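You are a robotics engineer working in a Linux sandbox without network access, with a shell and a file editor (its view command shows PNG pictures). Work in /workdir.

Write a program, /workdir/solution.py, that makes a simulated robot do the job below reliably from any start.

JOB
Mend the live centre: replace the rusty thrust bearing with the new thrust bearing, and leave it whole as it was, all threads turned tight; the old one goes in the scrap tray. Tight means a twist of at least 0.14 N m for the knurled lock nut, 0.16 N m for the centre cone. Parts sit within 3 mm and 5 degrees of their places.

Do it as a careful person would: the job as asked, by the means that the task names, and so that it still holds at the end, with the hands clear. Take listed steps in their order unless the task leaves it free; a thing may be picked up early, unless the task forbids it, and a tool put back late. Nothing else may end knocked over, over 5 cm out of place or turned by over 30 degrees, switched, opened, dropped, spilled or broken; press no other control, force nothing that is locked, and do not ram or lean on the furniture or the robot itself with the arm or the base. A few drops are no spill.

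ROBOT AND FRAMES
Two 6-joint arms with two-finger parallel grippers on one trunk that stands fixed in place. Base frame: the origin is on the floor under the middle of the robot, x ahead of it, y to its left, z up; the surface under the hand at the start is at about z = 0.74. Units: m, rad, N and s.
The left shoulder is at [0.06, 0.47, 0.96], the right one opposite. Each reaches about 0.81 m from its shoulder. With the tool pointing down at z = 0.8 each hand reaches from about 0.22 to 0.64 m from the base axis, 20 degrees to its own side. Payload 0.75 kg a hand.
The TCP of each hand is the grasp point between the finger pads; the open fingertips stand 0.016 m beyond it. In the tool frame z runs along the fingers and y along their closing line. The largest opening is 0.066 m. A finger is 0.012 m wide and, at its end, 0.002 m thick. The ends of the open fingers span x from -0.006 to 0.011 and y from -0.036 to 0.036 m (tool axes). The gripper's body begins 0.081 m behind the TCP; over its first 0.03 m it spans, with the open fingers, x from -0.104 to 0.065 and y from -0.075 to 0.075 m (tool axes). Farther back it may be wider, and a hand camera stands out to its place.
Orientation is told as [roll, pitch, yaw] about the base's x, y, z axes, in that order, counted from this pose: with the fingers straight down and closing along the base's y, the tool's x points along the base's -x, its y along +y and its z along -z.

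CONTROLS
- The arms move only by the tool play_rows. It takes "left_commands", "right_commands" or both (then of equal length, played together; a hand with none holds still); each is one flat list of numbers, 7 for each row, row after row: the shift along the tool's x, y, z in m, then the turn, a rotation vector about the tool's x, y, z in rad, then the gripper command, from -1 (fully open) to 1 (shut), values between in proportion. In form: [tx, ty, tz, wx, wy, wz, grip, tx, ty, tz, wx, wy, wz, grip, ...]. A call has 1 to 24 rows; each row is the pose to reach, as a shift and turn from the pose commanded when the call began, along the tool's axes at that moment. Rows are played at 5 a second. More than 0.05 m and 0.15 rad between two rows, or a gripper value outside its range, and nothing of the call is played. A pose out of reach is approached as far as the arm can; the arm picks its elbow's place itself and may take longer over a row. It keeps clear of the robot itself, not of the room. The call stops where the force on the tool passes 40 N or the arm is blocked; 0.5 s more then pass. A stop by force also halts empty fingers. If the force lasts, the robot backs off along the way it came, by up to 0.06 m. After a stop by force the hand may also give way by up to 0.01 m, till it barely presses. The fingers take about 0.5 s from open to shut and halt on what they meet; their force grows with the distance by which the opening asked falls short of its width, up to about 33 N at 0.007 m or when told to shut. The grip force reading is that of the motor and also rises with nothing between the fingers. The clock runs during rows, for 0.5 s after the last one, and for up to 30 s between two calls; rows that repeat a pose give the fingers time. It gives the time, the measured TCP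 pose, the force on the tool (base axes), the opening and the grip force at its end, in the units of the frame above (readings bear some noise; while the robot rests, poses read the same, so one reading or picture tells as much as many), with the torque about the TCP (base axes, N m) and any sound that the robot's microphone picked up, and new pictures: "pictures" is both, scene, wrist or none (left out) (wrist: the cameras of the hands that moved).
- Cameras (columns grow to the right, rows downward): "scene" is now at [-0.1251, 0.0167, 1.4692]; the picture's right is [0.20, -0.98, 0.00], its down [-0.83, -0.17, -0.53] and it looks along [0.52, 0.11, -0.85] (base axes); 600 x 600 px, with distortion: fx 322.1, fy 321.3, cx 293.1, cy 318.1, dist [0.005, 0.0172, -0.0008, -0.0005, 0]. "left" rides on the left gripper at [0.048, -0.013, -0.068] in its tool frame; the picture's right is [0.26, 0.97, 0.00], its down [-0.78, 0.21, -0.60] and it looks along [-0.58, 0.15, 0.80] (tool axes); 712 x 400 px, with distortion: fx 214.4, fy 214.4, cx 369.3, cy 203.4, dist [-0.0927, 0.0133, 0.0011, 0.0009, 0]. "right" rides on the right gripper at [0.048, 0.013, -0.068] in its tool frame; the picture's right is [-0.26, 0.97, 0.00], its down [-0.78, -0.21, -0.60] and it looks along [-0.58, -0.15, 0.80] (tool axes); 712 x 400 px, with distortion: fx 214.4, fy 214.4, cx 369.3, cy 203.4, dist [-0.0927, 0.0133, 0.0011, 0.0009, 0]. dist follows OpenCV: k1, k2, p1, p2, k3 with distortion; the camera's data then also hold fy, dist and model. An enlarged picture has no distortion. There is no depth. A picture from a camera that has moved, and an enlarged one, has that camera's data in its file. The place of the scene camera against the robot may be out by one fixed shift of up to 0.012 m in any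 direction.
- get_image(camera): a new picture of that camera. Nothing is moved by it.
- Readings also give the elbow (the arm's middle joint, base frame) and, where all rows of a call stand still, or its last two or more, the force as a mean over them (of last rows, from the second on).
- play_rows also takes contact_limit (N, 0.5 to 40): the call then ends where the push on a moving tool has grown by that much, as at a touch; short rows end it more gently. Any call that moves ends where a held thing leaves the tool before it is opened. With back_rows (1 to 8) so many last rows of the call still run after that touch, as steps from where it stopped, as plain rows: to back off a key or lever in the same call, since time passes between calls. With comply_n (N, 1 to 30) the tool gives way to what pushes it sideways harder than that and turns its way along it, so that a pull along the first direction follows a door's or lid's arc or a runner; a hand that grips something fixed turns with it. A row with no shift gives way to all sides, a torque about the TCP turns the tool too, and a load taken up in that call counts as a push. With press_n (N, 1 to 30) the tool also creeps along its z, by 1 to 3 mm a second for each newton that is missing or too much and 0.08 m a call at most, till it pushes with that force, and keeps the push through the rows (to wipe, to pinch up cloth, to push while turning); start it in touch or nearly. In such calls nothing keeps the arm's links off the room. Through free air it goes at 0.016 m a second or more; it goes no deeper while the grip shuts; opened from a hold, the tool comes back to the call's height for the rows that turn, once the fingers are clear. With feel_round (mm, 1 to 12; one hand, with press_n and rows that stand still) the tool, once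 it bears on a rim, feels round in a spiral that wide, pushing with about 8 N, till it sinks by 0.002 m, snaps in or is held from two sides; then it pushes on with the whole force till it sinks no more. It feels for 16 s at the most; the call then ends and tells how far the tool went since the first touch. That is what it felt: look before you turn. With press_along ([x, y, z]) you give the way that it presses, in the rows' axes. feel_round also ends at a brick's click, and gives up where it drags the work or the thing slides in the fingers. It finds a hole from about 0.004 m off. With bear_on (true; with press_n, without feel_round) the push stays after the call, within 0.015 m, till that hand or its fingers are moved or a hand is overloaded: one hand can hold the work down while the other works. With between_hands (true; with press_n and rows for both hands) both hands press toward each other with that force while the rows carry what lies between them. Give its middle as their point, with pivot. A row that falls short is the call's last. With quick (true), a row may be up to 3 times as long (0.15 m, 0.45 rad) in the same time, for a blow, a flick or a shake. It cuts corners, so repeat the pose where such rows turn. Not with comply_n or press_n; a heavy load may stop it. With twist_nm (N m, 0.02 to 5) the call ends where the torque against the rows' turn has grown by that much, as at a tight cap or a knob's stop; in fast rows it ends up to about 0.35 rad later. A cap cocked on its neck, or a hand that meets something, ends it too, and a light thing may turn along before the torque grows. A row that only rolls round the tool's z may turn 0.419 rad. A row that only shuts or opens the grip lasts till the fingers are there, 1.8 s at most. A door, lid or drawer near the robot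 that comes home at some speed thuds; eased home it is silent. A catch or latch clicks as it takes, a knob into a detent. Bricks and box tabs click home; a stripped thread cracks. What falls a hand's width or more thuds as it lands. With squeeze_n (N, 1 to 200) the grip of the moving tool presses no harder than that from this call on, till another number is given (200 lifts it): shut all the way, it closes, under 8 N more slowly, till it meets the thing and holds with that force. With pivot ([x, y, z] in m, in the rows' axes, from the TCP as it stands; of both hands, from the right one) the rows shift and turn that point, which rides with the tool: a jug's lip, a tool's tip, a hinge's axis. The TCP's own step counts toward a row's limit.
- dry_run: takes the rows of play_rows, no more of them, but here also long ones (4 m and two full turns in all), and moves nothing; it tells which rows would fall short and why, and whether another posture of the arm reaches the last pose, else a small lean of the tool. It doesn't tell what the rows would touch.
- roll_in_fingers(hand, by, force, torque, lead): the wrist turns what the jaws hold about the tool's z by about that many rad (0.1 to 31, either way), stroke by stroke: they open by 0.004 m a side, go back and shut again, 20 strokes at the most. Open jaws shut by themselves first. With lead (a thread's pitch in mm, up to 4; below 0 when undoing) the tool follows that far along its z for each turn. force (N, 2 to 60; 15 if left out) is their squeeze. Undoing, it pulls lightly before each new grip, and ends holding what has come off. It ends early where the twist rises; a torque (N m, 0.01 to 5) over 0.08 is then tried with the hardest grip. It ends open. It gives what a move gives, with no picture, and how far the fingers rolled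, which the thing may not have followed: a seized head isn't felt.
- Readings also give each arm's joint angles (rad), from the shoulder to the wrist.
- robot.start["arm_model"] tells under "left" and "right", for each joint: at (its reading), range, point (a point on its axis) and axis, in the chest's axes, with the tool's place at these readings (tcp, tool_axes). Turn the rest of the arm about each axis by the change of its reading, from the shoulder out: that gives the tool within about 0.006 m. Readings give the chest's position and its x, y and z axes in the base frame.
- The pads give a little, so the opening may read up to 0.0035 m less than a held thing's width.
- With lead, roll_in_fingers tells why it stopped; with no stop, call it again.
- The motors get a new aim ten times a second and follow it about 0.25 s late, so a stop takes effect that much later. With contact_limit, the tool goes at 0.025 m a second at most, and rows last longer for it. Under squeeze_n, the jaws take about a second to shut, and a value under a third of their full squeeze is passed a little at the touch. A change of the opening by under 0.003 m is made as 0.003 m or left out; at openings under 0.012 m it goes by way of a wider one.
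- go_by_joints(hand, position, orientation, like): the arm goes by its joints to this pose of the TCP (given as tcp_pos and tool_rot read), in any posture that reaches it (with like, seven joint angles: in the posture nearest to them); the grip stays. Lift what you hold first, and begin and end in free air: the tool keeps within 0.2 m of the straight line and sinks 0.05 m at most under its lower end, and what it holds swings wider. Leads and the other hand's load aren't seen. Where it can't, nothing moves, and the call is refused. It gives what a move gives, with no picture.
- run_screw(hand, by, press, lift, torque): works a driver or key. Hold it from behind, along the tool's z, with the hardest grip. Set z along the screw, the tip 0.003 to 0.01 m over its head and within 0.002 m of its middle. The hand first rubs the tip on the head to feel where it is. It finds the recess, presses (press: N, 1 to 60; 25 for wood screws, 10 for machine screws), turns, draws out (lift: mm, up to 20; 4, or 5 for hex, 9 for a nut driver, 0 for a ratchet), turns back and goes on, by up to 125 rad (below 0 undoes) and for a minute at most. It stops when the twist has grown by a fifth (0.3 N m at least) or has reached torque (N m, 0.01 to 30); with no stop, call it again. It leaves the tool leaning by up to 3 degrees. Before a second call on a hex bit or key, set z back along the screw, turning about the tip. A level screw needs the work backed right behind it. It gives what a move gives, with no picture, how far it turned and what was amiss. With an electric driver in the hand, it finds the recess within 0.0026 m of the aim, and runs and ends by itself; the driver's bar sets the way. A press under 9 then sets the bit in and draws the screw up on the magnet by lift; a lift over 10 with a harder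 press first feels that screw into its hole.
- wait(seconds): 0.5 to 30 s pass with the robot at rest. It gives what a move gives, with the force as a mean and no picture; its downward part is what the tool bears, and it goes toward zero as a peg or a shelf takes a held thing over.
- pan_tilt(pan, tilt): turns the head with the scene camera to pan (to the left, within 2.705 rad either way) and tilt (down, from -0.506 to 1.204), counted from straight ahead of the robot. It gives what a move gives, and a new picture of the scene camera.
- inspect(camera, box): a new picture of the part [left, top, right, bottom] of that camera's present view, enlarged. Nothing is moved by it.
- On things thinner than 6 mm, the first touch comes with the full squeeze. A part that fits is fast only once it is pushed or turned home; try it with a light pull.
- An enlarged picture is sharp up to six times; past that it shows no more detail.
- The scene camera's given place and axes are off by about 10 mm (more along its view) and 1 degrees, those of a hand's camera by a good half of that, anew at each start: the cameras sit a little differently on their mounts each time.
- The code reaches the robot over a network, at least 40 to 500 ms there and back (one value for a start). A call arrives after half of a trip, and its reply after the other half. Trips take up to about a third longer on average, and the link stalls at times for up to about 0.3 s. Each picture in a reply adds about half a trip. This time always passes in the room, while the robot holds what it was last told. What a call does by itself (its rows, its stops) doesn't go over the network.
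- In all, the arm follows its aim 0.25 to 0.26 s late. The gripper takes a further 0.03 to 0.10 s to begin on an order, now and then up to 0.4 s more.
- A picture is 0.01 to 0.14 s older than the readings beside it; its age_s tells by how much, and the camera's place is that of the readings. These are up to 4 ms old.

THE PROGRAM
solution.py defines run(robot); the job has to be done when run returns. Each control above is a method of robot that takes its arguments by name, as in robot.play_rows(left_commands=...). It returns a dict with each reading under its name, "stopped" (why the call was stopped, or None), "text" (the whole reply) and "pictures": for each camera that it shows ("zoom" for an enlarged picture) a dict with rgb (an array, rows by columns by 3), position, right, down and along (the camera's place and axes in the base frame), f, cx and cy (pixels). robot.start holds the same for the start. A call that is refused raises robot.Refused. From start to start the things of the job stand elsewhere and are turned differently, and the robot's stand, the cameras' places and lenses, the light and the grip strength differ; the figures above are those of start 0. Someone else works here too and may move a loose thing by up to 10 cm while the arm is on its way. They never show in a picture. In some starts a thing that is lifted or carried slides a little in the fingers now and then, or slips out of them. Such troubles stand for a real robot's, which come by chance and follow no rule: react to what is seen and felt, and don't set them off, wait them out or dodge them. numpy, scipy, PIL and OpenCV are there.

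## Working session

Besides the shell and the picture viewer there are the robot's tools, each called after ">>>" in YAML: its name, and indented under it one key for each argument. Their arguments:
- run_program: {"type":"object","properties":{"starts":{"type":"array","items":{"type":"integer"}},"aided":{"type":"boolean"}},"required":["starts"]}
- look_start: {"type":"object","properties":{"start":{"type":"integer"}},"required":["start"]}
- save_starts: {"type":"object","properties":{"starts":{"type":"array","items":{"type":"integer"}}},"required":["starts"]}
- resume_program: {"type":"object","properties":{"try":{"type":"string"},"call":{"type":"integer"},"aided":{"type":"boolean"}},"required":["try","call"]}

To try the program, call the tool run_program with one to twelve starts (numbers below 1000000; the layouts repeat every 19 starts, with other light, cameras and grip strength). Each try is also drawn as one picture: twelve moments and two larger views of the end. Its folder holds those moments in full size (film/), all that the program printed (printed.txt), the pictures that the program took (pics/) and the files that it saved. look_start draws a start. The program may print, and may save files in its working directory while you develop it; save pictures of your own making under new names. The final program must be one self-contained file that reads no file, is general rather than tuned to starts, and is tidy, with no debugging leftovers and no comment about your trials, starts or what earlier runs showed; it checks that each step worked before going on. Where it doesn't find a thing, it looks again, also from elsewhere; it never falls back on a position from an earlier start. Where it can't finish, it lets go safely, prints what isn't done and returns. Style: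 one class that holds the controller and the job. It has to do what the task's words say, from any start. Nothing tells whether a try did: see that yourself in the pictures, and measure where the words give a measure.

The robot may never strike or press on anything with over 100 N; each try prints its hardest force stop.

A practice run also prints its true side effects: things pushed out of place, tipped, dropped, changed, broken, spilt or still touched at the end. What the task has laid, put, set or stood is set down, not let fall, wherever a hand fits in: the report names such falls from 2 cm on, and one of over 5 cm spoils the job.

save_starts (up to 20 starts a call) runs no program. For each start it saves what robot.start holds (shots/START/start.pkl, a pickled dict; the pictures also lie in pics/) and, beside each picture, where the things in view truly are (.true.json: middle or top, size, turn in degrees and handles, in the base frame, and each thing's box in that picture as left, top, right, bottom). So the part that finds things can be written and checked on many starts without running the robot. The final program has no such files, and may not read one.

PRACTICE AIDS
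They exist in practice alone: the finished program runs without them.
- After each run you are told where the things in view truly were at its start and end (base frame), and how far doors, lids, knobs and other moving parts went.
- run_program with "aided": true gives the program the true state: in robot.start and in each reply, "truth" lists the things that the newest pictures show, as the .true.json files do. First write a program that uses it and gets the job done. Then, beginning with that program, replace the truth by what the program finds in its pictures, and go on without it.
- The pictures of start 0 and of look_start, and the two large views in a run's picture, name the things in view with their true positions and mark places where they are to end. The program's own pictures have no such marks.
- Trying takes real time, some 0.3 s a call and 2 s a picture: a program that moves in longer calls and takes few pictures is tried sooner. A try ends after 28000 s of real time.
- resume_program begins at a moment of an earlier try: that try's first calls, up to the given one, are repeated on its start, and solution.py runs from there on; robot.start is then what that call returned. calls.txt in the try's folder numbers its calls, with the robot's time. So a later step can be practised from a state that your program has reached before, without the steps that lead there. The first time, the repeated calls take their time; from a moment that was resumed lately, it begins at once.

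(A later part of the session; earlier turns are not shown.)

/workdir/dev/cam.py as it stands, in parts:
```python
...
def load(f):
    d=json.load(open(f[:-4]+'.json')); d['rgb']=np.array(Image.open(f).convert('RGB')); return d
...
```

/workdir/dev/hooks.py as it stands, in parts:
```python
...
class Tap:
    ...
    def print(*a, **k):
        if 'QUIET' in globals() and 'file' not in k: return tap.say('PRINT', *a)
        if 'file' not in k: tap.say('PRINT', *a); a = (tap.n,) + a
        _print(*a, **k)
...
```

View /tmp/042_stack.png

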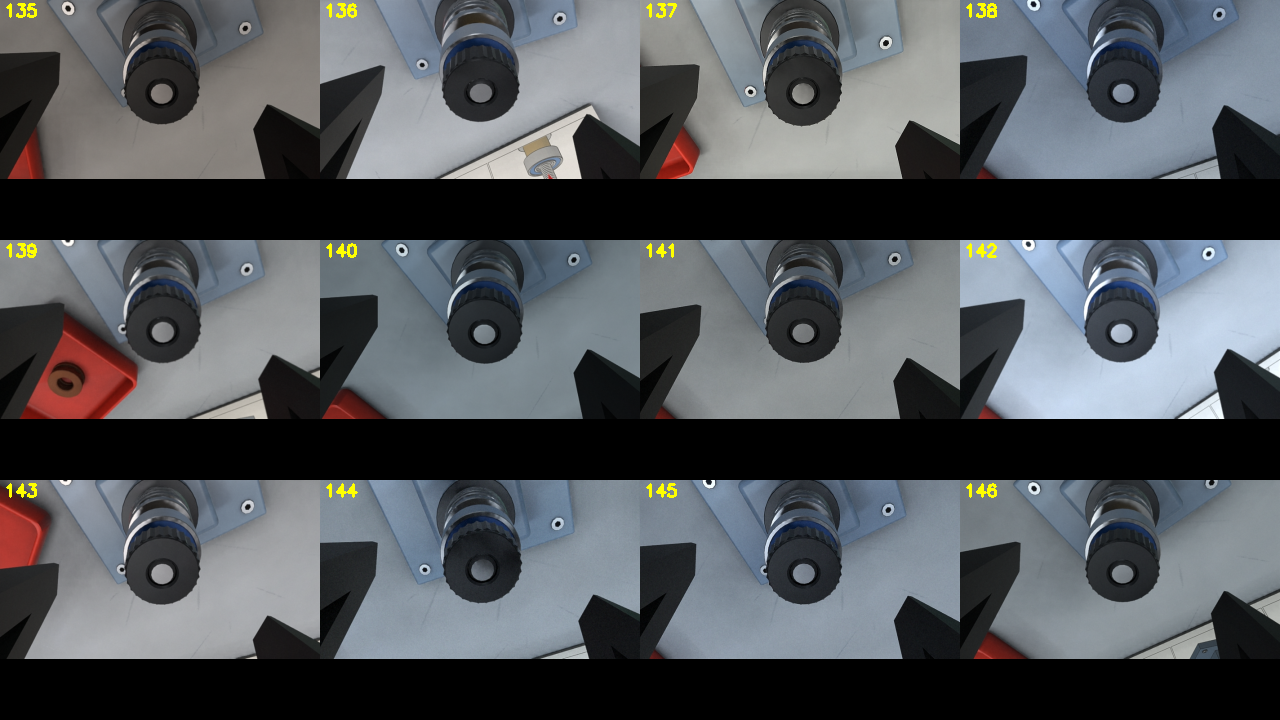

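View /tmp/042_ends.png

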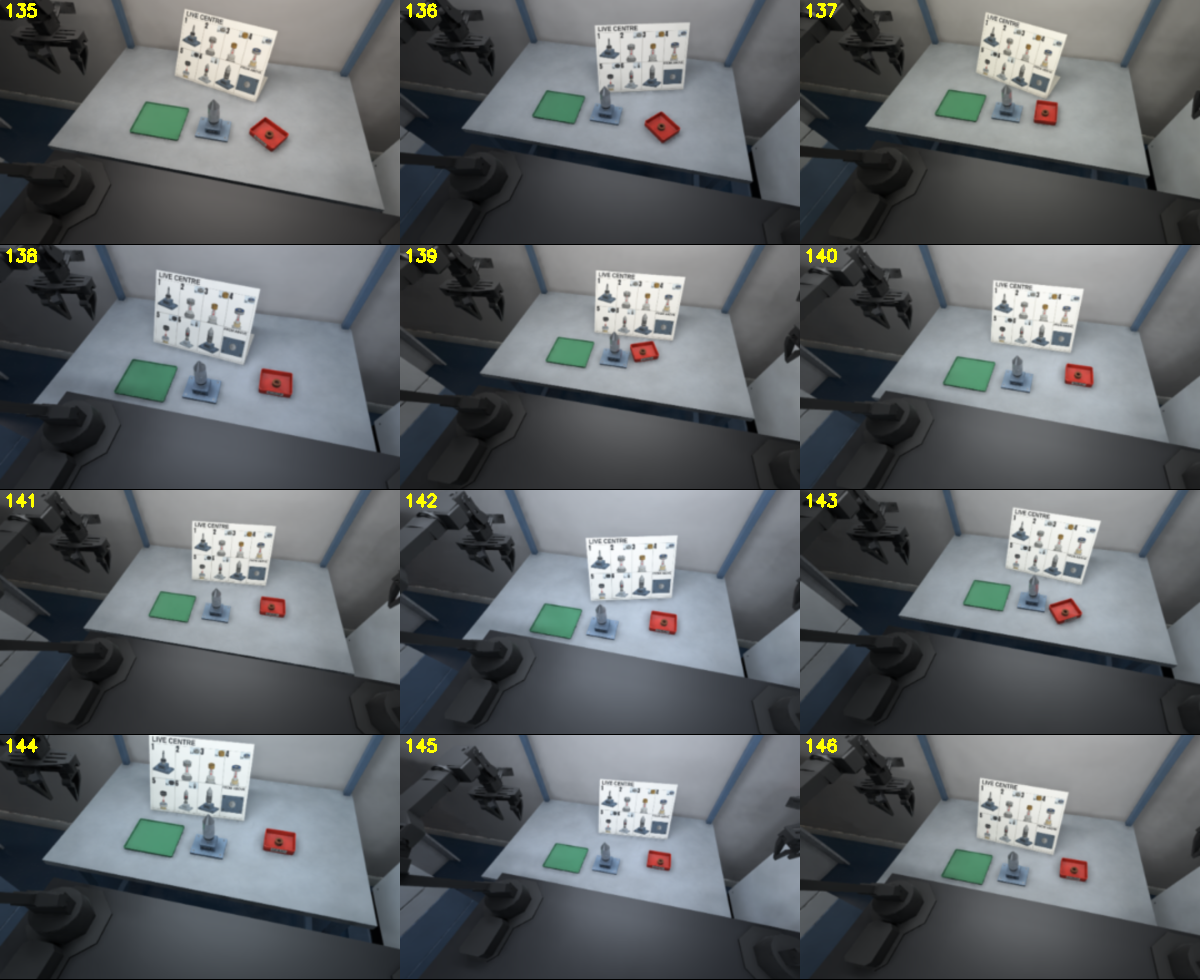

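View /workdir/runs/042_start144/film.png

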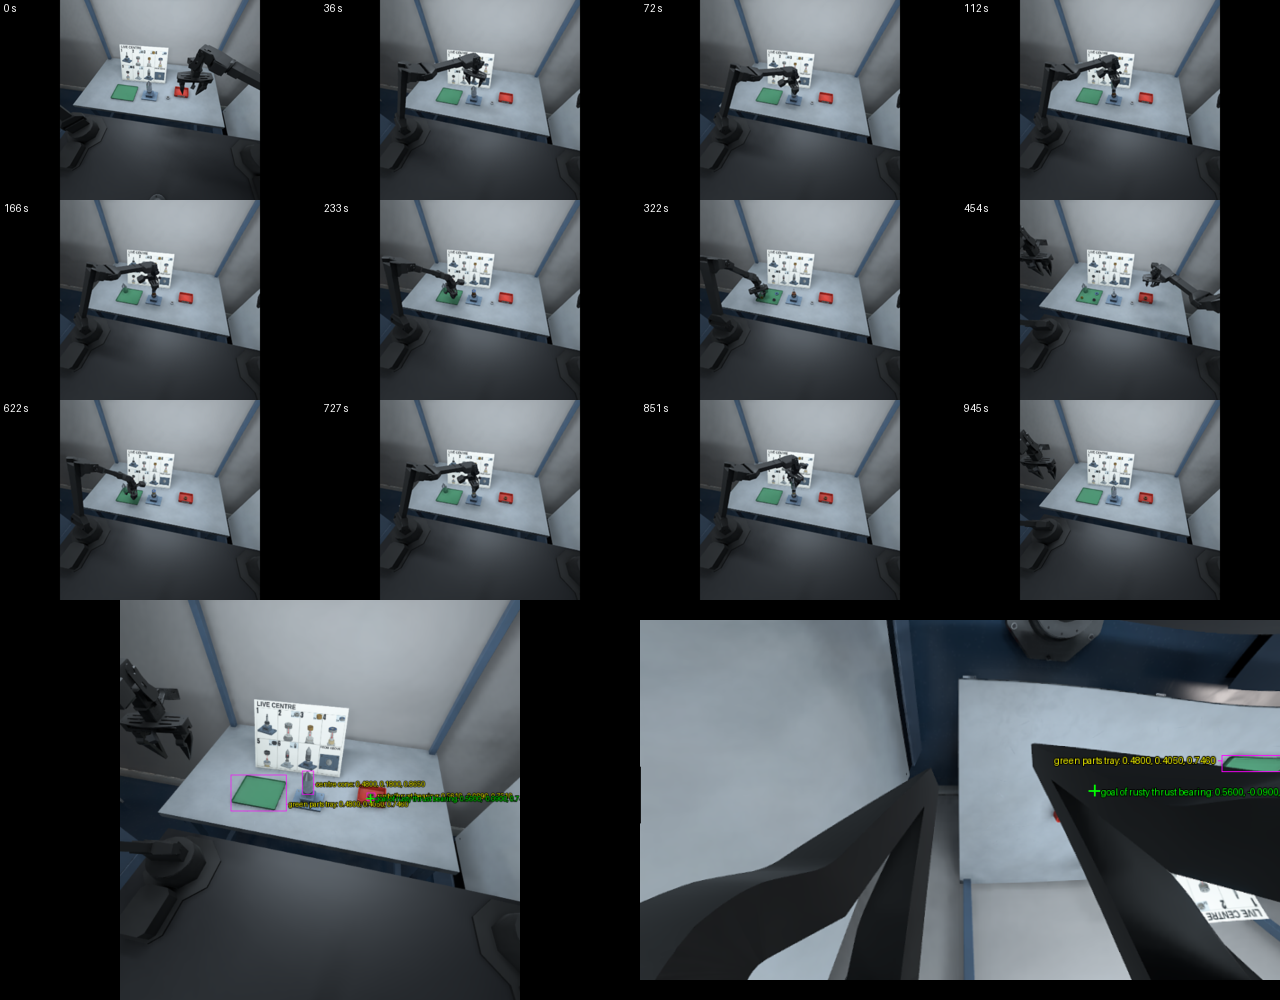

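```bash
cd /workdir && cat dev/strip.py; for s in 140 144 146; do echo == $s; python3 - <<EOF
import glob,json,os
d='/workdir/runs/042_start$s'
fs=sorted(glob.glob(d+'/pics/*.json'),key=lambda f:int(os.path.basename(f).split('_')[0]))
print(os.path.basename(fs[5]), len(fs))
print([os.path.basename(f).split('_')[0] for f in fs if json.load(open(f))['position'][2]>1.3])
EOF
grep -v -E ' (play_rows|inspect)$' runs/042_start$s/calls.txt | head -20; done
```

```text
import sys,glob,json,os,numpy as np,cv2
d='/workdir/runs/'+sys.argv[1]; a,b=int(sys.argv[2]),int(sys.argv[3])
J=[(f,json.load(open(f))) for f in sorted(glob.glob(d+'/pics/*zoom*.json'),key=lambda f:int(os.path.basename(f).split('_')[0]))]
I=[c for c in (l.split() for l in open(d+'/calls.txt')) if c[-1]=='inspect']
T=[]
for (f,j),c in zip(J,I):
    if a<=int(c[0])<=b:
        print(c[0],c[1],os.path.basename(f)[:3],np.round(j['position'],3),end=' | ')
        im=cv2.imread(f[:-5]+'.png'); s=min(256/im.shape[1],160/im.shape[0]); im=cv2.resize(im,None,fx=s,fy=s,interpolation=cv2.INTER_AREA)
        o=np.zeros((160,256,3),np.uint8); o[:im.shape[0],:im.shape[1]]=im[:160,:256]; cv2.putText(o,c[0],(4,16),0,0.55,(0,255,255),2); T.append(o)
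T+=[T[0]*0]*(-len(T)%5); cv2.imwrite('/tmp/strip.png',np.vstack([np.hstack(T[i:i+5]) for i in range(0,len(T),5)]))
== 140
006_zoom.json 216
['000', '001', '005', '006', '007', '033', '034', '036', '037', '038', '039', '040', '041', '042', '043', '044', '045', '389', '390', '391', '392', '393', '394', '395', '396', '397', '398', '399', '400', '401', '402']
1 1.2 s pan_tilt
== 144
006_zoom.json 196
['000', '001', '005', '006', '007', '008', '035', '036', '037', '038', '039', '040', '041', '042', '043', '044', '045', '046', '566', '567', '568', '569', '570', '571', '572', '573', '575', '576', '577']
1 1.2 s pan_tilt
== 146
006_zoom.json 220
['000', '001', '005', '006', '007', '035', '036', '037', '038', '039', '040', '041', '042', '043', '045', '046', '047', '282', '283', '284', '286', '287', '288', '289', '290', '291', '292', '293', '294', '295', '296', '297']
1 1.4 s pan_tilt
```

```bash
cd /workdir && python3 dev/strip.py 042_start144 470 520; cp /tmp/strip.png /tmp/s144.png; echo; python3 dev/strip.py 042_start140 305 350; cp /tmp/strip.png /tmp/s140.png; echo; python3 dev/strip.py 042_start146 215 262; cp /tmp/strip.png /tmp/s146.png
```

```text
475 740.2 525 [0.521 0.158 0.953] | 477 743.3 527 [0.522 0.16  0.951] | 482 753.1 532 [0.531 0.201 0.946] | 483 753.4 533 [0.531 0.201 0.947] | 506 778.3 557 [0.436 0.2   0.984] | 507 778.5 558 [0.437 0.2   0.984] | 512 786.0 563 [0.481 0.478 0.952] | 515 791.5 566 [-0.118  0.018  1.477] | 516 791.8 567 [-0.118  0.018  1.477] | 517 792.5 568 [-0.118  0.018  1.477] | 518 792.7 569 [-0.118  0.018  1.477] | 519 793.0 570 [-0.118  0.018  1.477] | 520 804.2 571 [-0.118  0.018  1.477] | 
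305 483.9 348 [0.329 0.161 0.978] | 306 484.2 349 [0.329 0.161 0.978] | 308 487.1 351 [0.329 0.16  0.968] | 310 490.1 353 [0.33  0.159 0.971] | 312 493.0 355 [0.328 0.162 0.968] | 314 496.0 357 [0.33  0.16  0.971] | 315 496.2 358 [0.33  0.16  0.971] | 317 499.3 361 [0.33  0.16  0.944] | 318 499.4 362 [0.33  0.16  0.944] | 321 503.6 365 [0.33  0.162 0.906] | 322 503.8 366 [0.33  0.162 0.906] | 327 510.0 371 [0.335 0.153 0.981] | 328 510.2 372 [0.335 0.153 0.981] | 333 518.7 377 [0.292 0.423 0.863] | 336 523.5 380 [0.289 0.424 0.833] | 338 526.6 383 [0.29  0.425 0.829] | 344 536.6 389 [-0.118  0.018  1.477] | 345 536.8 390 [-0.118  0.018  1.477] | 346 537.3 391 [-0.118  0.018  1.477] | 347 537.4 392 [-0.118  0.018  1.477] | 348 537.6 393 [-0.118  0.018  1.477] | 349 537.8 394 [-0.118  0.018  1.477] | 350 538.0 395 [-0.118  0.018  1.477] | 
216 391.8 255 [0.29  0.157 0.978] | 218 394.9 257 [0.291 0.157 0.912] | 220 398.4 259 [0.29  0.158 0.908] | 226 407.9 265 [0.292 0.154 0.981] | 230 417.3 270 [0.29  0.16  0.984] | 231 417.8 271 [0.29  0.16  0.984] | 234 421.3 274 [0.298 0.093 0.981] | 235 421.8 275 [0.298 0.093 0.981] | 238 426.1 278 [0.356 0.17  0.981] | 239 426.6 279 [0.356 0.17  0.981] | 242 433.4 282 [-0.118  0.018  1.477] | 243 434.0 283 [-0.118  0.018  1.477] | 244 434.9 284 [-0.118  0.018  1.477] | 245 435.4 286 [-0.118  0.018  1.477] | 246 435.9 287 [-0.118  0.018  1.477] | 247 436.4 288 [-0.118  0.018  1.477] | 248 436.9 289 [-0.118  0.018  1.477] | 249 437.4 290 [-0.118  0.018  1.477] | 250 437.9 291 [-0.118  0.018  1.477] | 251 441.3 292 [-0.118  0.018  1.477] | 252 442.3 293 [-0.118  0.018  1.477] | 253 443.3 294 [-0.118  0.018  1.477] | 254 444.3 295 [-0.118  0.018  1.477] | 255 445.2 296 [-0.118  0.018  1.477] | 256 446.0 297 [-0.118  0.018  1.477] | 260 454.4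 301 [ 0.274 -0.067  1.059] | 262 456.2 303 [ 0.274 -0.067  1.059] | 
```

View /tmp/s144.png

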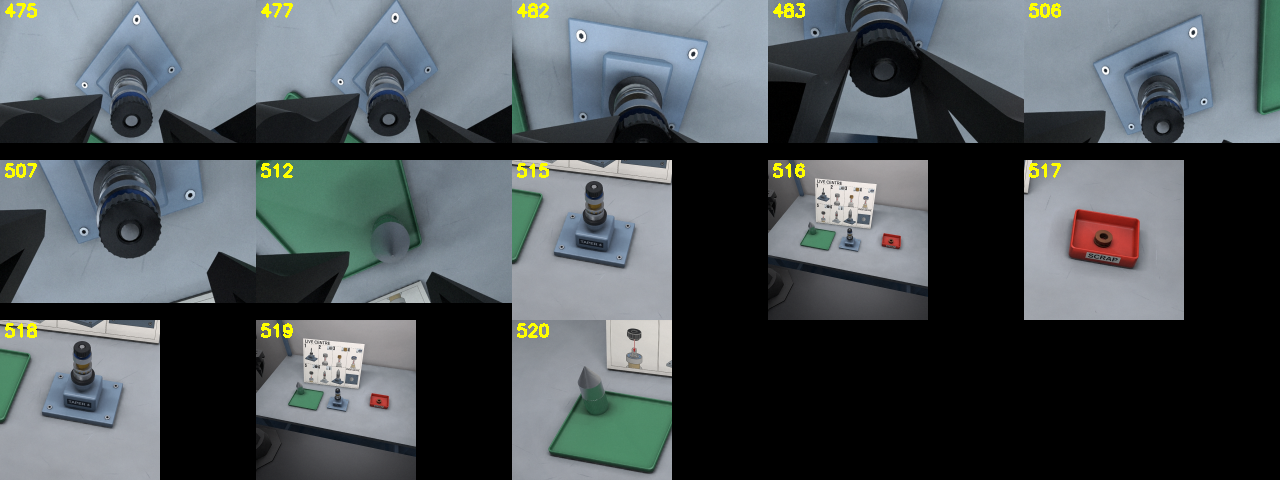

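View /tmp/s140.png

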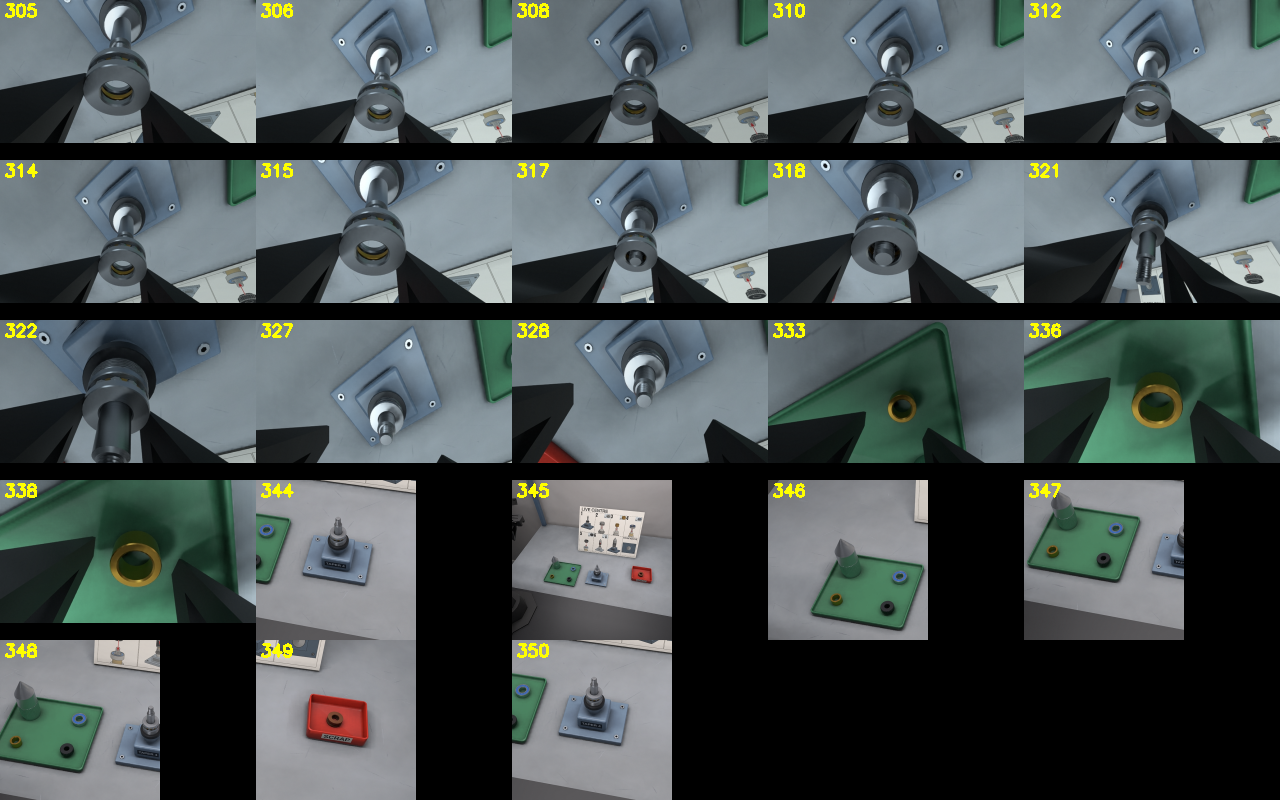

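View /tmp/s146.png

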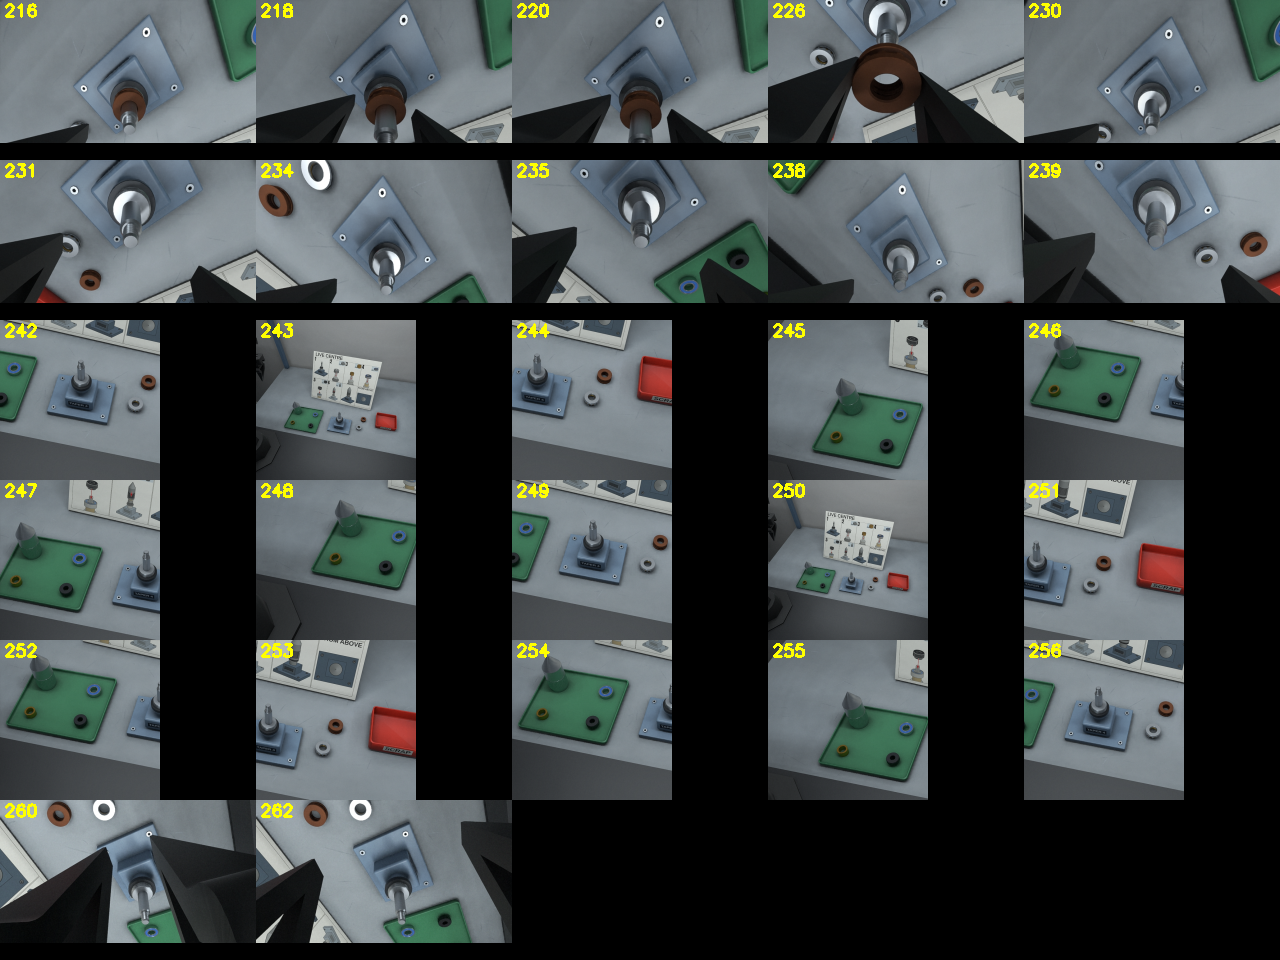

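>>> run_program:
  starts: [147,148,149,150,151,152,153,154,155,156,157,158]
  aided: false

```text
start 147: the program ran to its end; ended at 1059 s after 622 calls; force stops 0; side effects: none; picture: runs/043_start147/film.png
truly, at the start (base frame, m): thrust bearing middle [0.335, 0.042, 0.747], turned -30.0 degrees; centre cone middle [0.33, 0.18, 0.865], turned -90.0 degrees; scrap tray top [0.41, -0.09, 0.744], turned -90.0 degrees; scrap tray middle [0.41, -0.09, 0.755], turned -90.0 degrees; leaflet middle [0.572, 0.223, 0.873], turned -89.0 degrees; green parts tray middle [0.33, 0.405, 0.746], turned -90.0 degrees
truly, at the end (base frame, m): thrust bearing middle [0.33, 0.18, 0.831], turned -15.0 degrees; centre cone middle [0.33, 0.18, 0.865], turned -79.0 degrees; rusty thrust bearing middle [0.415, -0.085, 0.751], turned -179.0 degrees; scrap tray top [0.41, -0.09, 0.744], turned -90.0 degrees; green parts tray middle [0.33, 0.405, 0.746], turned -90.0 degrees
Trouble: the rusty thrust bearing is not where it was.

start 148: the program ran to its end; ended at 976 s after 625 calls; force stops 0; side effects: none; picture: runs/043_start148/film.png
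truly, at the start (base frame, m): thrust bearing middle [0.276, -0.078, 0.747], turned 112.0 degrees; centre cone middle [0.33, 0.18, 0.865], turned -90.0 degrees; scrap tray top [0.41, -0.09, 0.744], turned -90.0 degrees; scrap tray middle [0.41, -0.09, 0.755], turned -90.0 degrees; leaflet middle [0.627, 0.177, 0.873], turned -86.0 degrees; green parts tray middle [0.33, 0.405, 0.746], turned -90.0 degrees
truly, at the end (base frame, m): thrust bearing middle [0.33, 0.18, 0.831], turned 132.0 degrees; centre cone middle [0.33, 0.18, 0.865], turned 15.0 degrees; rusty thrust bearing middle [0.41, -0.091, 0.751], turned 145.0 degrees; scrap tray top [0.41, -0.09, 0.744], turned -90.0 degrees; green parts tray middle [0.33, 0.405, 0.746], turned -90.0 degrees

start 149: the program ran to its end; ended at 869 s after 558 calls; force stops 0; side effects: none; picture: runs/043_start149/film.png
truly, at the start (base frame, m): thrust bearing middle [0.331, 0.101, 0.747], turned 45.0 degrees; centre cone middle [0.43, 0.18, 0.865], turned -90.0 degrees; scrap tray top [0.476, 0.018, 0.744], turned 5.0 degrees; green parts tray middle [0.43, 0.405, 0.746], turned -90.0 degrees; scrap tray middle [0.476, 0.018, 0.755], turned 5.0 degrees
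truly, at the end (base frame, m): thrust bearing middle [0.43, 0.18, 0.831], turned 21.0 degrees; centre cone middle [0.43, 0.18, 0.865], turned 23.0 degrees; rusty thrust bearing middle [0.475, 0.032, 0.751], turned -135.0 degrees; scrap tray top [0.476, 0.018, 0.744], turned 5.0 degrees; green parts tray middle [0.431, 0.405, 0.746], turned -90.0 degrees

start 150: the program ran to its end; ended at 942 s after 595 calls; force stops 0; side effects: none; picture: runs/043_start150/film.png
truly, at the start (base frame, m): thrust bearing middle [0.521, 0.161, 0.747], turned 39.0 degrees; centre cone middle [0.43, 0.18, 0.865], turned -90.0 degrees; scrap tray top [0.488, 0.03, 0.744], turned 47.0 degrees; green parts tray middle [0.43, 0.405, 0.746], turned -90.0 degrees; scrap tray middle [0.488, 0.03, 0.755], turned 47.0 degrees
truly, at the end (base frame, m): centre cone middle [0.43, 0.18, 0.865], turned 20.0 degrees; rusty thrust bearing middle [0.477, 0.033, 0.751], turned -98.0 degrees; scrap tray top [0.488, 0.03, 0.744], turned 47.0 degrees; green parts tray middle [0.431, 0.405, 0.746], turned -90.0 degrees

start 151: the program ran to its end; ended at 1020 s after 621 calls; force stops 0; side effects: none; picture: runs/043_start151/film.png
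truly, at the start (base frame, m): thrust bearing middle [0.46, 0.153, 0.747], turned 50.0 degrees; centre cone middle [0.33, 0.18, 0.865], turned -90.0 degrees; scrap tray top [0.387, 0.047, 0.744], turned -91.0 degrees; scrap tray middle [0.387, 0.047, 0.755], turned -91.0 degrees; green parts tray middle [0.33, 0.405, 0.746], turned -90.0 degrees; leaflet middle [0.667, 0.065, 0.873], turned -84.0 degrees
truly, at the end (base frame, m): thrust bearing middle [0.33, 0.18, 0.831], turned 92.0 degrees; centre cone middle [0.33, 0.18, 0.865], turned 8.0 degrees; rusty thrust bearing middle [0.388, 0.05, 0.751], turned -43.0 degrees; scrap tray top [0.387, 0.047, 0.744], turned -91.0 degrees; green parts tray middle [0.331, 0.406, 0.746], turned -90.0 degrees

start 152: the program ran to its end; ended at 1127 s after 637 calls; force stops 0; side effects: none; picture: runs/043_start152/film.png
truly, at the start (base frame, m): thrust bearing middle [0.309, 0.144, 0.747], turned 104.0 degrees; centre cone middle [0.43, 0.13, 0.865], turned -90.0 degrees; scrap tray top [0.423, -0.107, 0.744], turned 67.0 degrees; scrap tray middle [0.423, -0.107, 0.755], turned 67.0 degrees; green parts tray middle [0.43, 0.355, 0.746], turned -90.0 degrees; leaflet middle [0.704, 0.122, 0.873], turned -100.0 degrees
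truly, at the end (base frame, m): thrust bearing middle [0.43, 0.13, 0.831], turned 116.0 degrees; centre cone middle [0.43, 0.13, 0.865], turned 8.0 degrees; rusty thrust bearing middle [0.426, -0.106, 0.751], turned 167.0 degrees; scrap tray top [0.423, -0.107, 0.744], turned 67.0 degrees; green parts tray middle [0.431, 0.355, 0.746], turned -90.0 degrees

start 153: the program ran to its end; ended at 961 s after 581 calls; force stops 0; side effects: none; picture: runs/043_start153/film.png
truly, at the start (base frame, m): thrust bearing middle [0.507, 0.067, 0.747], turned 124.0 degrees; centre cone middle [0.43, 0.18, 0.865], turned -90.0 degrees; scrap tray top [0.357, 0.044, 0.744], turned 10.0 degrees; green parts tray middle [0.43, 0.405, 0.746], turned -90.0 degrees; scrap tray middle [0.357, 0.044, 0.755], turned 10.0 degrees; leaflet middle [0.681, 0.191, 0.873], turned -88.0 degrees
truly, at the end (base frame, m): thrust bearing middle [0.43, 0.18, 0.831], turned 130.0 degrees; centre cone middle [0.43, 0.18, 0.865], turned -3.0 degrees; rusty thrust bearing middle [0.356, 0.047, 0.751], turned -136.0 degrees; scrap tray top [0.357, 0.043, 0.744], turned 9.0 degrees; green parts tray middle [0.43, 0.405, 0.746], turned -90.0 degrees

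start 154: the program ran to its end; ended at 1084 s after 681 calls; force stops 0; side effects: none; picture: runs/043_start154/film.png
truly, at the start (base frame, m): thrust bearing middle [0.536, 0.045, 0.747], turned -177.0 degrees; centre cone middle [0.43, 0.13, 0.865], turned -90.0 degrees; scrap tray top [0.445, -0.087, 0.744], turned -126.0 degrees; scrap tray middle [0.445, -0.087, 0.755], turned -126.0 degrees; green parts tray middle [0.43, 0.355, 0.746], turned -90.0 degrees
truly, at the end (base frame, m): centre cone middle [0.43, 0.13, 0.865], turned 15.0 degrees; rusty thrust bearing middle [0.445, -0.091, 0.751], turned 68.0 degrees; scrap tray top [0.445, -0.087, 0.744], turned -126.0 degrees; green parts tray middle [0.431, 0.355, 0.746], turned -90.0 degrees
Trouble: the rusty thrust bearing is not where it was.

start 155: the program ran to its end; ended at 1011 s after 689 calls; force stops 0; side effects: none; picture: runs/043_start155/film.png
truly, at the start (base frame, m): thrust bearing middle [0.546, 0.111, 0.747], turned 99.0 degrees; centre cone middle [0.48, 0.18, 0.865], turned -90.0 degrees; scrap tray top [0.451, -0.072, 0.744], turned 47.0 degrees; scrap tray middle [0.451, -0.072, 0.755], turned 47.0 degrees; green parts tray middle [0.48, 0.405, 0.746], turned -90.0 degrees
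truly, at the end (base frame, m): thrust bearing middle [0.48, 0.18, 0.831], turned 67.0 degrees; centre cone middle [0.48, 0.18, 0.865], turned 35.0 degrees; rusty thrust bearing middle [0.453, -0.071, 0.751], turned 134.0 degrees; scrap tray top [0.451, -0.072, 0.744], turned 47.0 degrees; green parts tray middle [0.48, 0.405, 0.746], turned -90.0 degrees
Trouble: the rusty thrust bearing is not where it was.

start 156: the program ran to its end; ended at 1032 s after 593 calls; force stops 0; side effects: none; picture: runs/043_start156/film.png
truly, at the start (base frame, m): thrust bearing middle [0.393, -0.002, 0.747], turned 77.0 degrees; centre cone middle [0.48, 0.18, 0.865], turned -90.0 degrees; scrap tray top [0.505, 0.004, 0.744], turned 2.0 degrees; scrap tray middle [0.505, 0.004, 0.755], turned 2.0 degrees
truly, at the end (base frame, m): centre cone middle [0.48, 0.18, 0.865], turned -84.0 degrees; rusty thrust bearing middle [0.503, 0.01, 0.751], turned -125.0 degrees; scrap tray top [0.505, 0.004, 0.744], turned 2.0 degrees; green parts tray middle [0.481, 0.405, 0.746], turned -90.0 degrees

start 157: the program ran to its end; ended at 1091 s after 653 calls; force stops 0; side effects: none; picture: runs/043_start157/film.png
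truly, at the start (base frame, m): thrust bearing middle [0.267, 0.002, 0.747], turned 56.0 degrees; centre cone middle [0.33, 0.18, 0.865], turned -90.0 degrees; scrap tray top [0.41, -0.09, 0.744], turned -90.0 degrees; scrap tray middle [0.41, -0.09, 0.755], turned -90.0 degrees
truly, at the end (base frame, m): thrust bearing middle [0.33, 0.18, 0.831], turned 74.0 degrees; centre cone middle [0.33, 0.18, 0.865], turned 7.0 degrees; rusty thrust bearing middle [0.409, -0.092, 0.751], turned -164.0 degrees; scrap tray top [0.41, -0.09, 0.744], turned -90.0 degrees; green parts tray middle [0.33, 0.405, 0.746], turned -90.0 degrees

start 158: the program ran to its end; ended at 913 s after 597 calls; force stops 0; side effects: none; picture: runs/043_start158/film.png
truly, at the start (base frame, m): thrust bearing middle [0.375, 0.024, 0.747], turned -145.0 degrees; centre cone middle [0.48, 0.13, 0.865], turned -90.0 degrees; scrap tray top [0.54, -0.005, 0.744], turned -68.0 degrees; green parts tray middle [0.48, 0.355, 0.746], turned -90.0 degrees; scrap tray middle [0.54, -0.005, 0.755], turned -68.0 degrees
truly, at the end (base frame, m): thrust bearing middle [0.48, 0.13, 0.831], turned -125.0 degrees; centre cone middle [0.48, 0.13, 0.865], turned 10.0 degrees; rusty thrust bearing middle [0.545, -0.008, 0.751], turned -95.0 degrees; scrap tray top [0.54, -0.005, 0.744], turned -68.0 degrees; green parts tray middle [0.481, 0.355, 0.746], turned -90.0 degrees
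```

```bash
cd /workdir && python3 dev/verify.py 043; for s in 147 154 155; do echo == $s; python3 - <<EOF
import glob,json,os
d='/workdir/runs/043_start$s'
J=[(f,json.load(open(f))) for f in sorted(glob.glob(d+'/pics/*zoom*.json'),key=lambda f:int(os.path.basename(f).split('_')[0]))]
I=[c for c in (l.split() for l in open(d+'/calls.txt')) if c[-1]=='inspect']
print([c[0] for (f,j),c in zip(J,I) if j['position'][2]>1.3])
EOF
done
```

```text
== 147
['4', '5', '6', '28', '29', '30', '31', '32', '33', '34', '35', '36', '37', '38', '39', '260', '261', '262', '263', '264', '265', '266', '267', '268', '269', '270', '271', '272', '273', '274']
== 154
['4', '5', '6', '28', '29', '30', '31', '32', '33', '34', '35', '36', '37', '38', '39', '249', '250', '251', '252', '253', '254', '255', '256', '257', '258', '259', '260', '261', '262', '263']
== 155
['4', '5', '6', '7', '29', '30', '31', '32', '33', '34', '35', '36', '37', '38', '39', '40', '267', '268', '269', '270', '271', '272', '273', '274', '275', '276', '277', '278', '279', '280', '281']
```

View /tmp/043_stack.png

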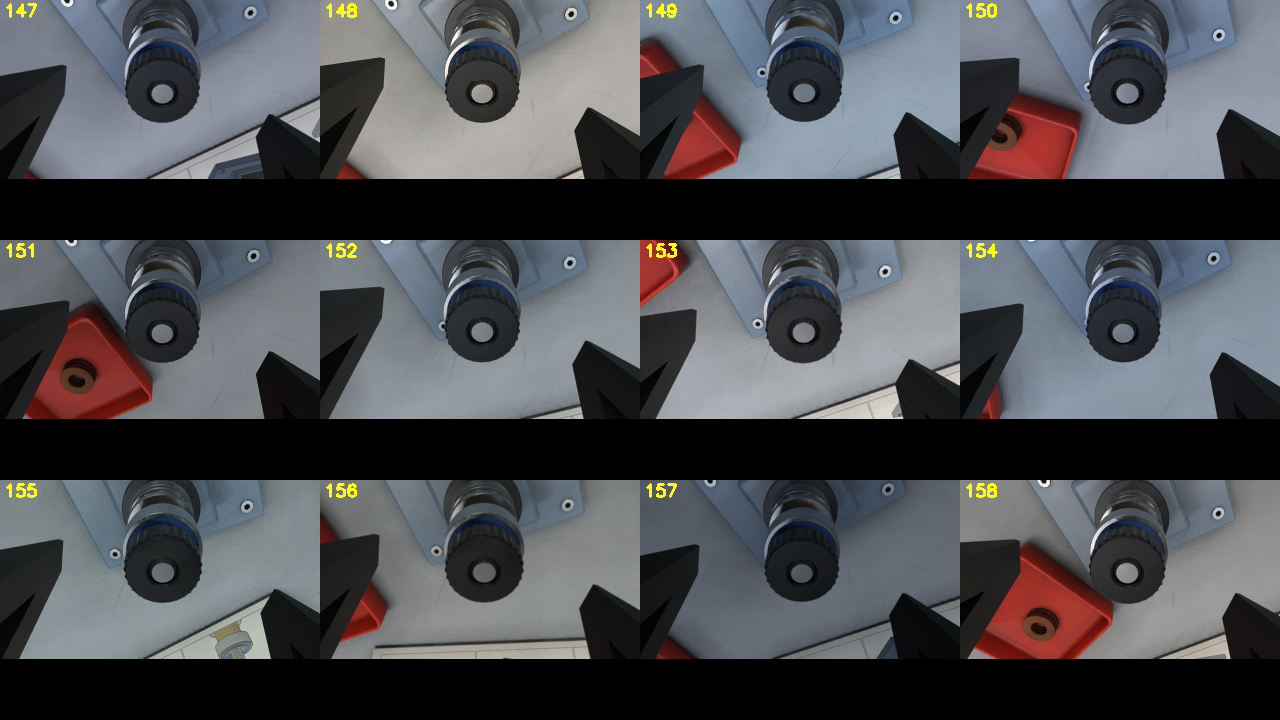

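View /tmp/043_ends.png

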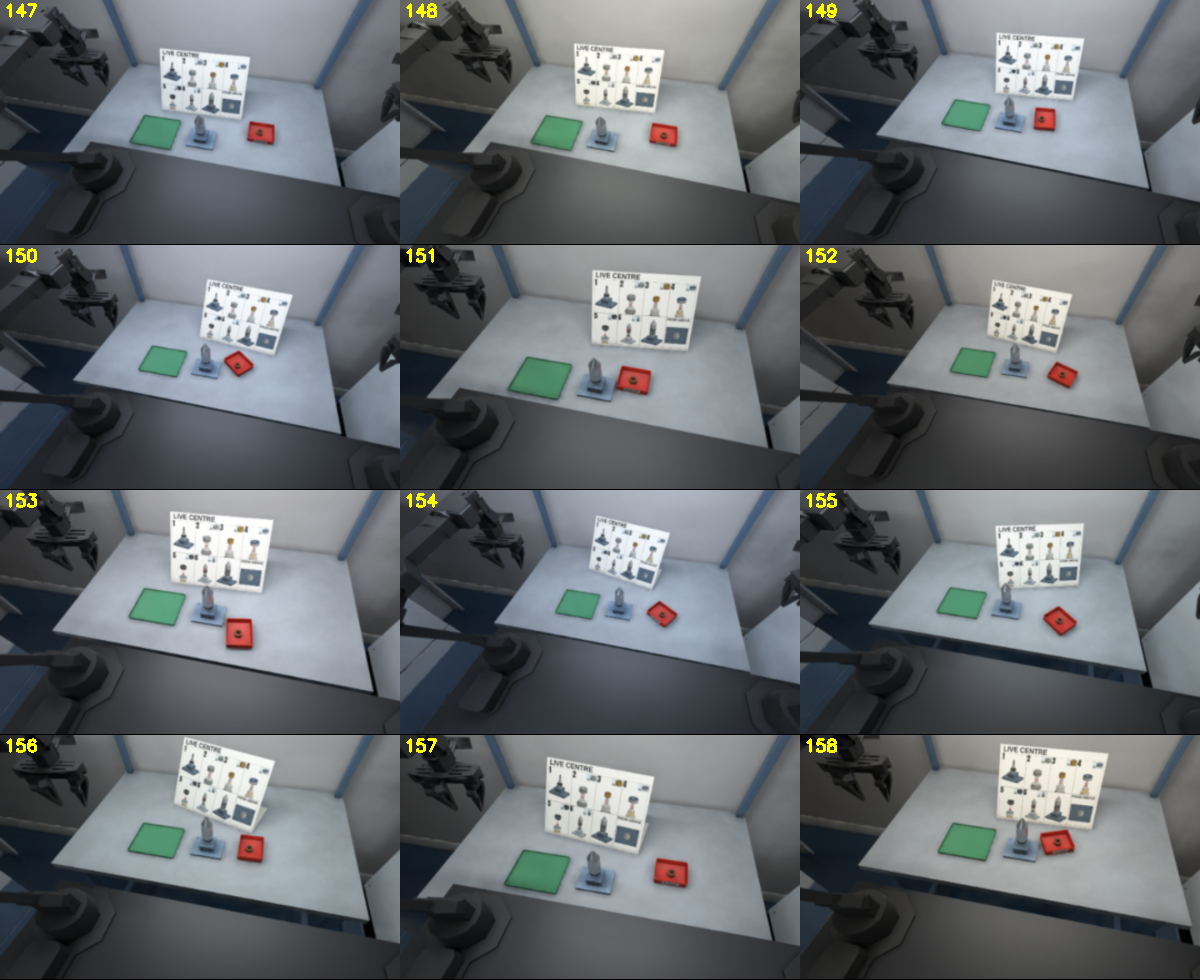

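```bash
cd /workdir && python3 dev/strip.py 043_start147 222 262; cp /tmp/strip.png /tmp/a.png; echo; python3 dev/strip.py 043_start154 211 251; cp /tmp/strip.png /tmp/b.png; echo; python3 dev/strip.py 043_start155 229 269; cp /tmp/strip.png /tmp/c.png; python3 -c "
import cv2,numpy as np
cv2.imwrite('/tmp/abc.png',np.vstack([cv2.imread(f'/tmp/{n}.png') for n in 'abc']))"; echo; cmp solution.py runs/043_start158/solution.py && echo same; grep -nE "open\(|dbg|pickle|truth|import os" solution.py
```

```text
231 401.1 270 [ 0.248 -0.014  0.843] | 239 420.2 279 [ 0.266 -0.064  1.06 ] | 241 421.9 281 [ 0.266 -0.064  1.06 ] | 242 422.7 282 [ 0.266 -0.064  1.06 ] | 244 425.4 284 [ 0.205 -0.053  1.042] | 246 428.5 286 [ 0.196 -0.     1.041] | 248 432.1 288 [ 0.2   -0.109  1.023] | 250 435.7 290 [ 0.301 -0.047  1.041] | 252 438.8 292 [ 0.257 -0.053  1.026] | 257 446.9 298 [ 0.236 -0.082  0.86 ] | 260 454.6 301 [-0.118  0.018  1.477] | 261 455.1 302 [-0.118  0.018  1.477] | 262 456.1 303 [-0.118  0.018  1.477] | 
213 359.6 251 [0.388 0.146 0.978] | 220 375.5 258 [ 0.25  -0.021  0.848] | 228 393.3 267 [ 0.325 -0.096  1.063] | 230 395.3 269 [ 0.325 -0.096  1.063] | 231 396.0 270 [ 0.325 -0.096  1.063] | 233 398.7 272 [ 0.26  -0.078  1.044] | 235 401.6 275 [ 0.258 -0.023  1.04 ] | 237 405.0 277 [ 0.249 -0.133  1.024] | 239 408.5 279 [ 0.358 -0.084  1.041] | 241 411.4 281 [ 0.312 -0.084  1.026] | 246 418.6 286 [ 0.253 -0.081  0.859] | 249 426.2 290 [-0.118  0.018  1.477] | 250 426.6 291 [-0.118  0.018  1.477] | 251 427.4 292 [-0.118  0.018  1.477] | 
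231 360.4 268 [0.44  0.191 0.976] | 240 378.2 278 [0.307 0.026 0.841] | 246 393.0 285 [ 0.338 -0.106  1.062] | 248 394.4 287 [ 0.338 -0.106  1.062] | 249 394.9 288 [ 0.338 -0.106  1.062] | 251 397.3 290 [ 0.276 -0.088  1.044] | 253 400.1 292 [ 0.277 -0.028  1.041] | 255 403.3 294 [ 0.261 -0.141  1.023] | 257 406.6 296 [ 0.372 -0.097  1.041] | 259 409.2 298 [ 0.329 -0.094  1.027] | 264 416.3 304 [ 0.302 -0.043  0.862] | 267 424.1 307 [-0.118  0.018  1.477] | 268 424.4 308 [-0.118  0.018  1.477] | 269 425.0 309 [-0.118  0.018  1.477] | 
same
```

View /tmp/abc.png

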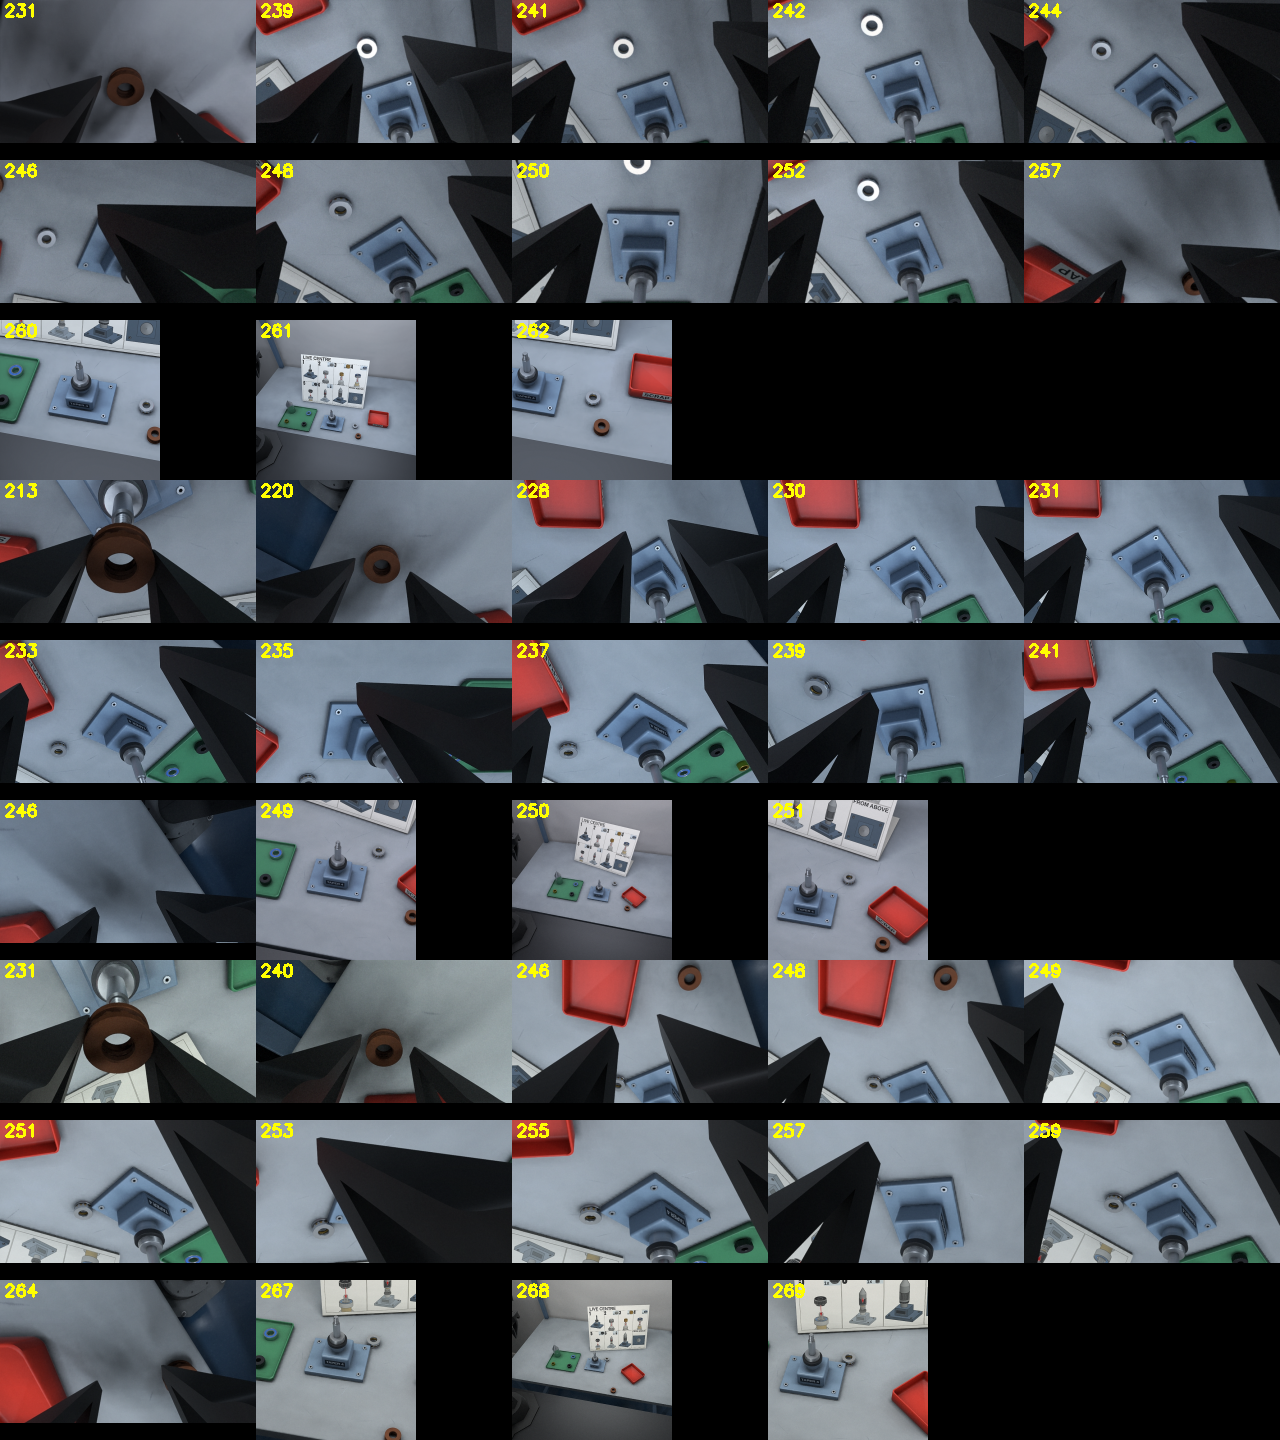

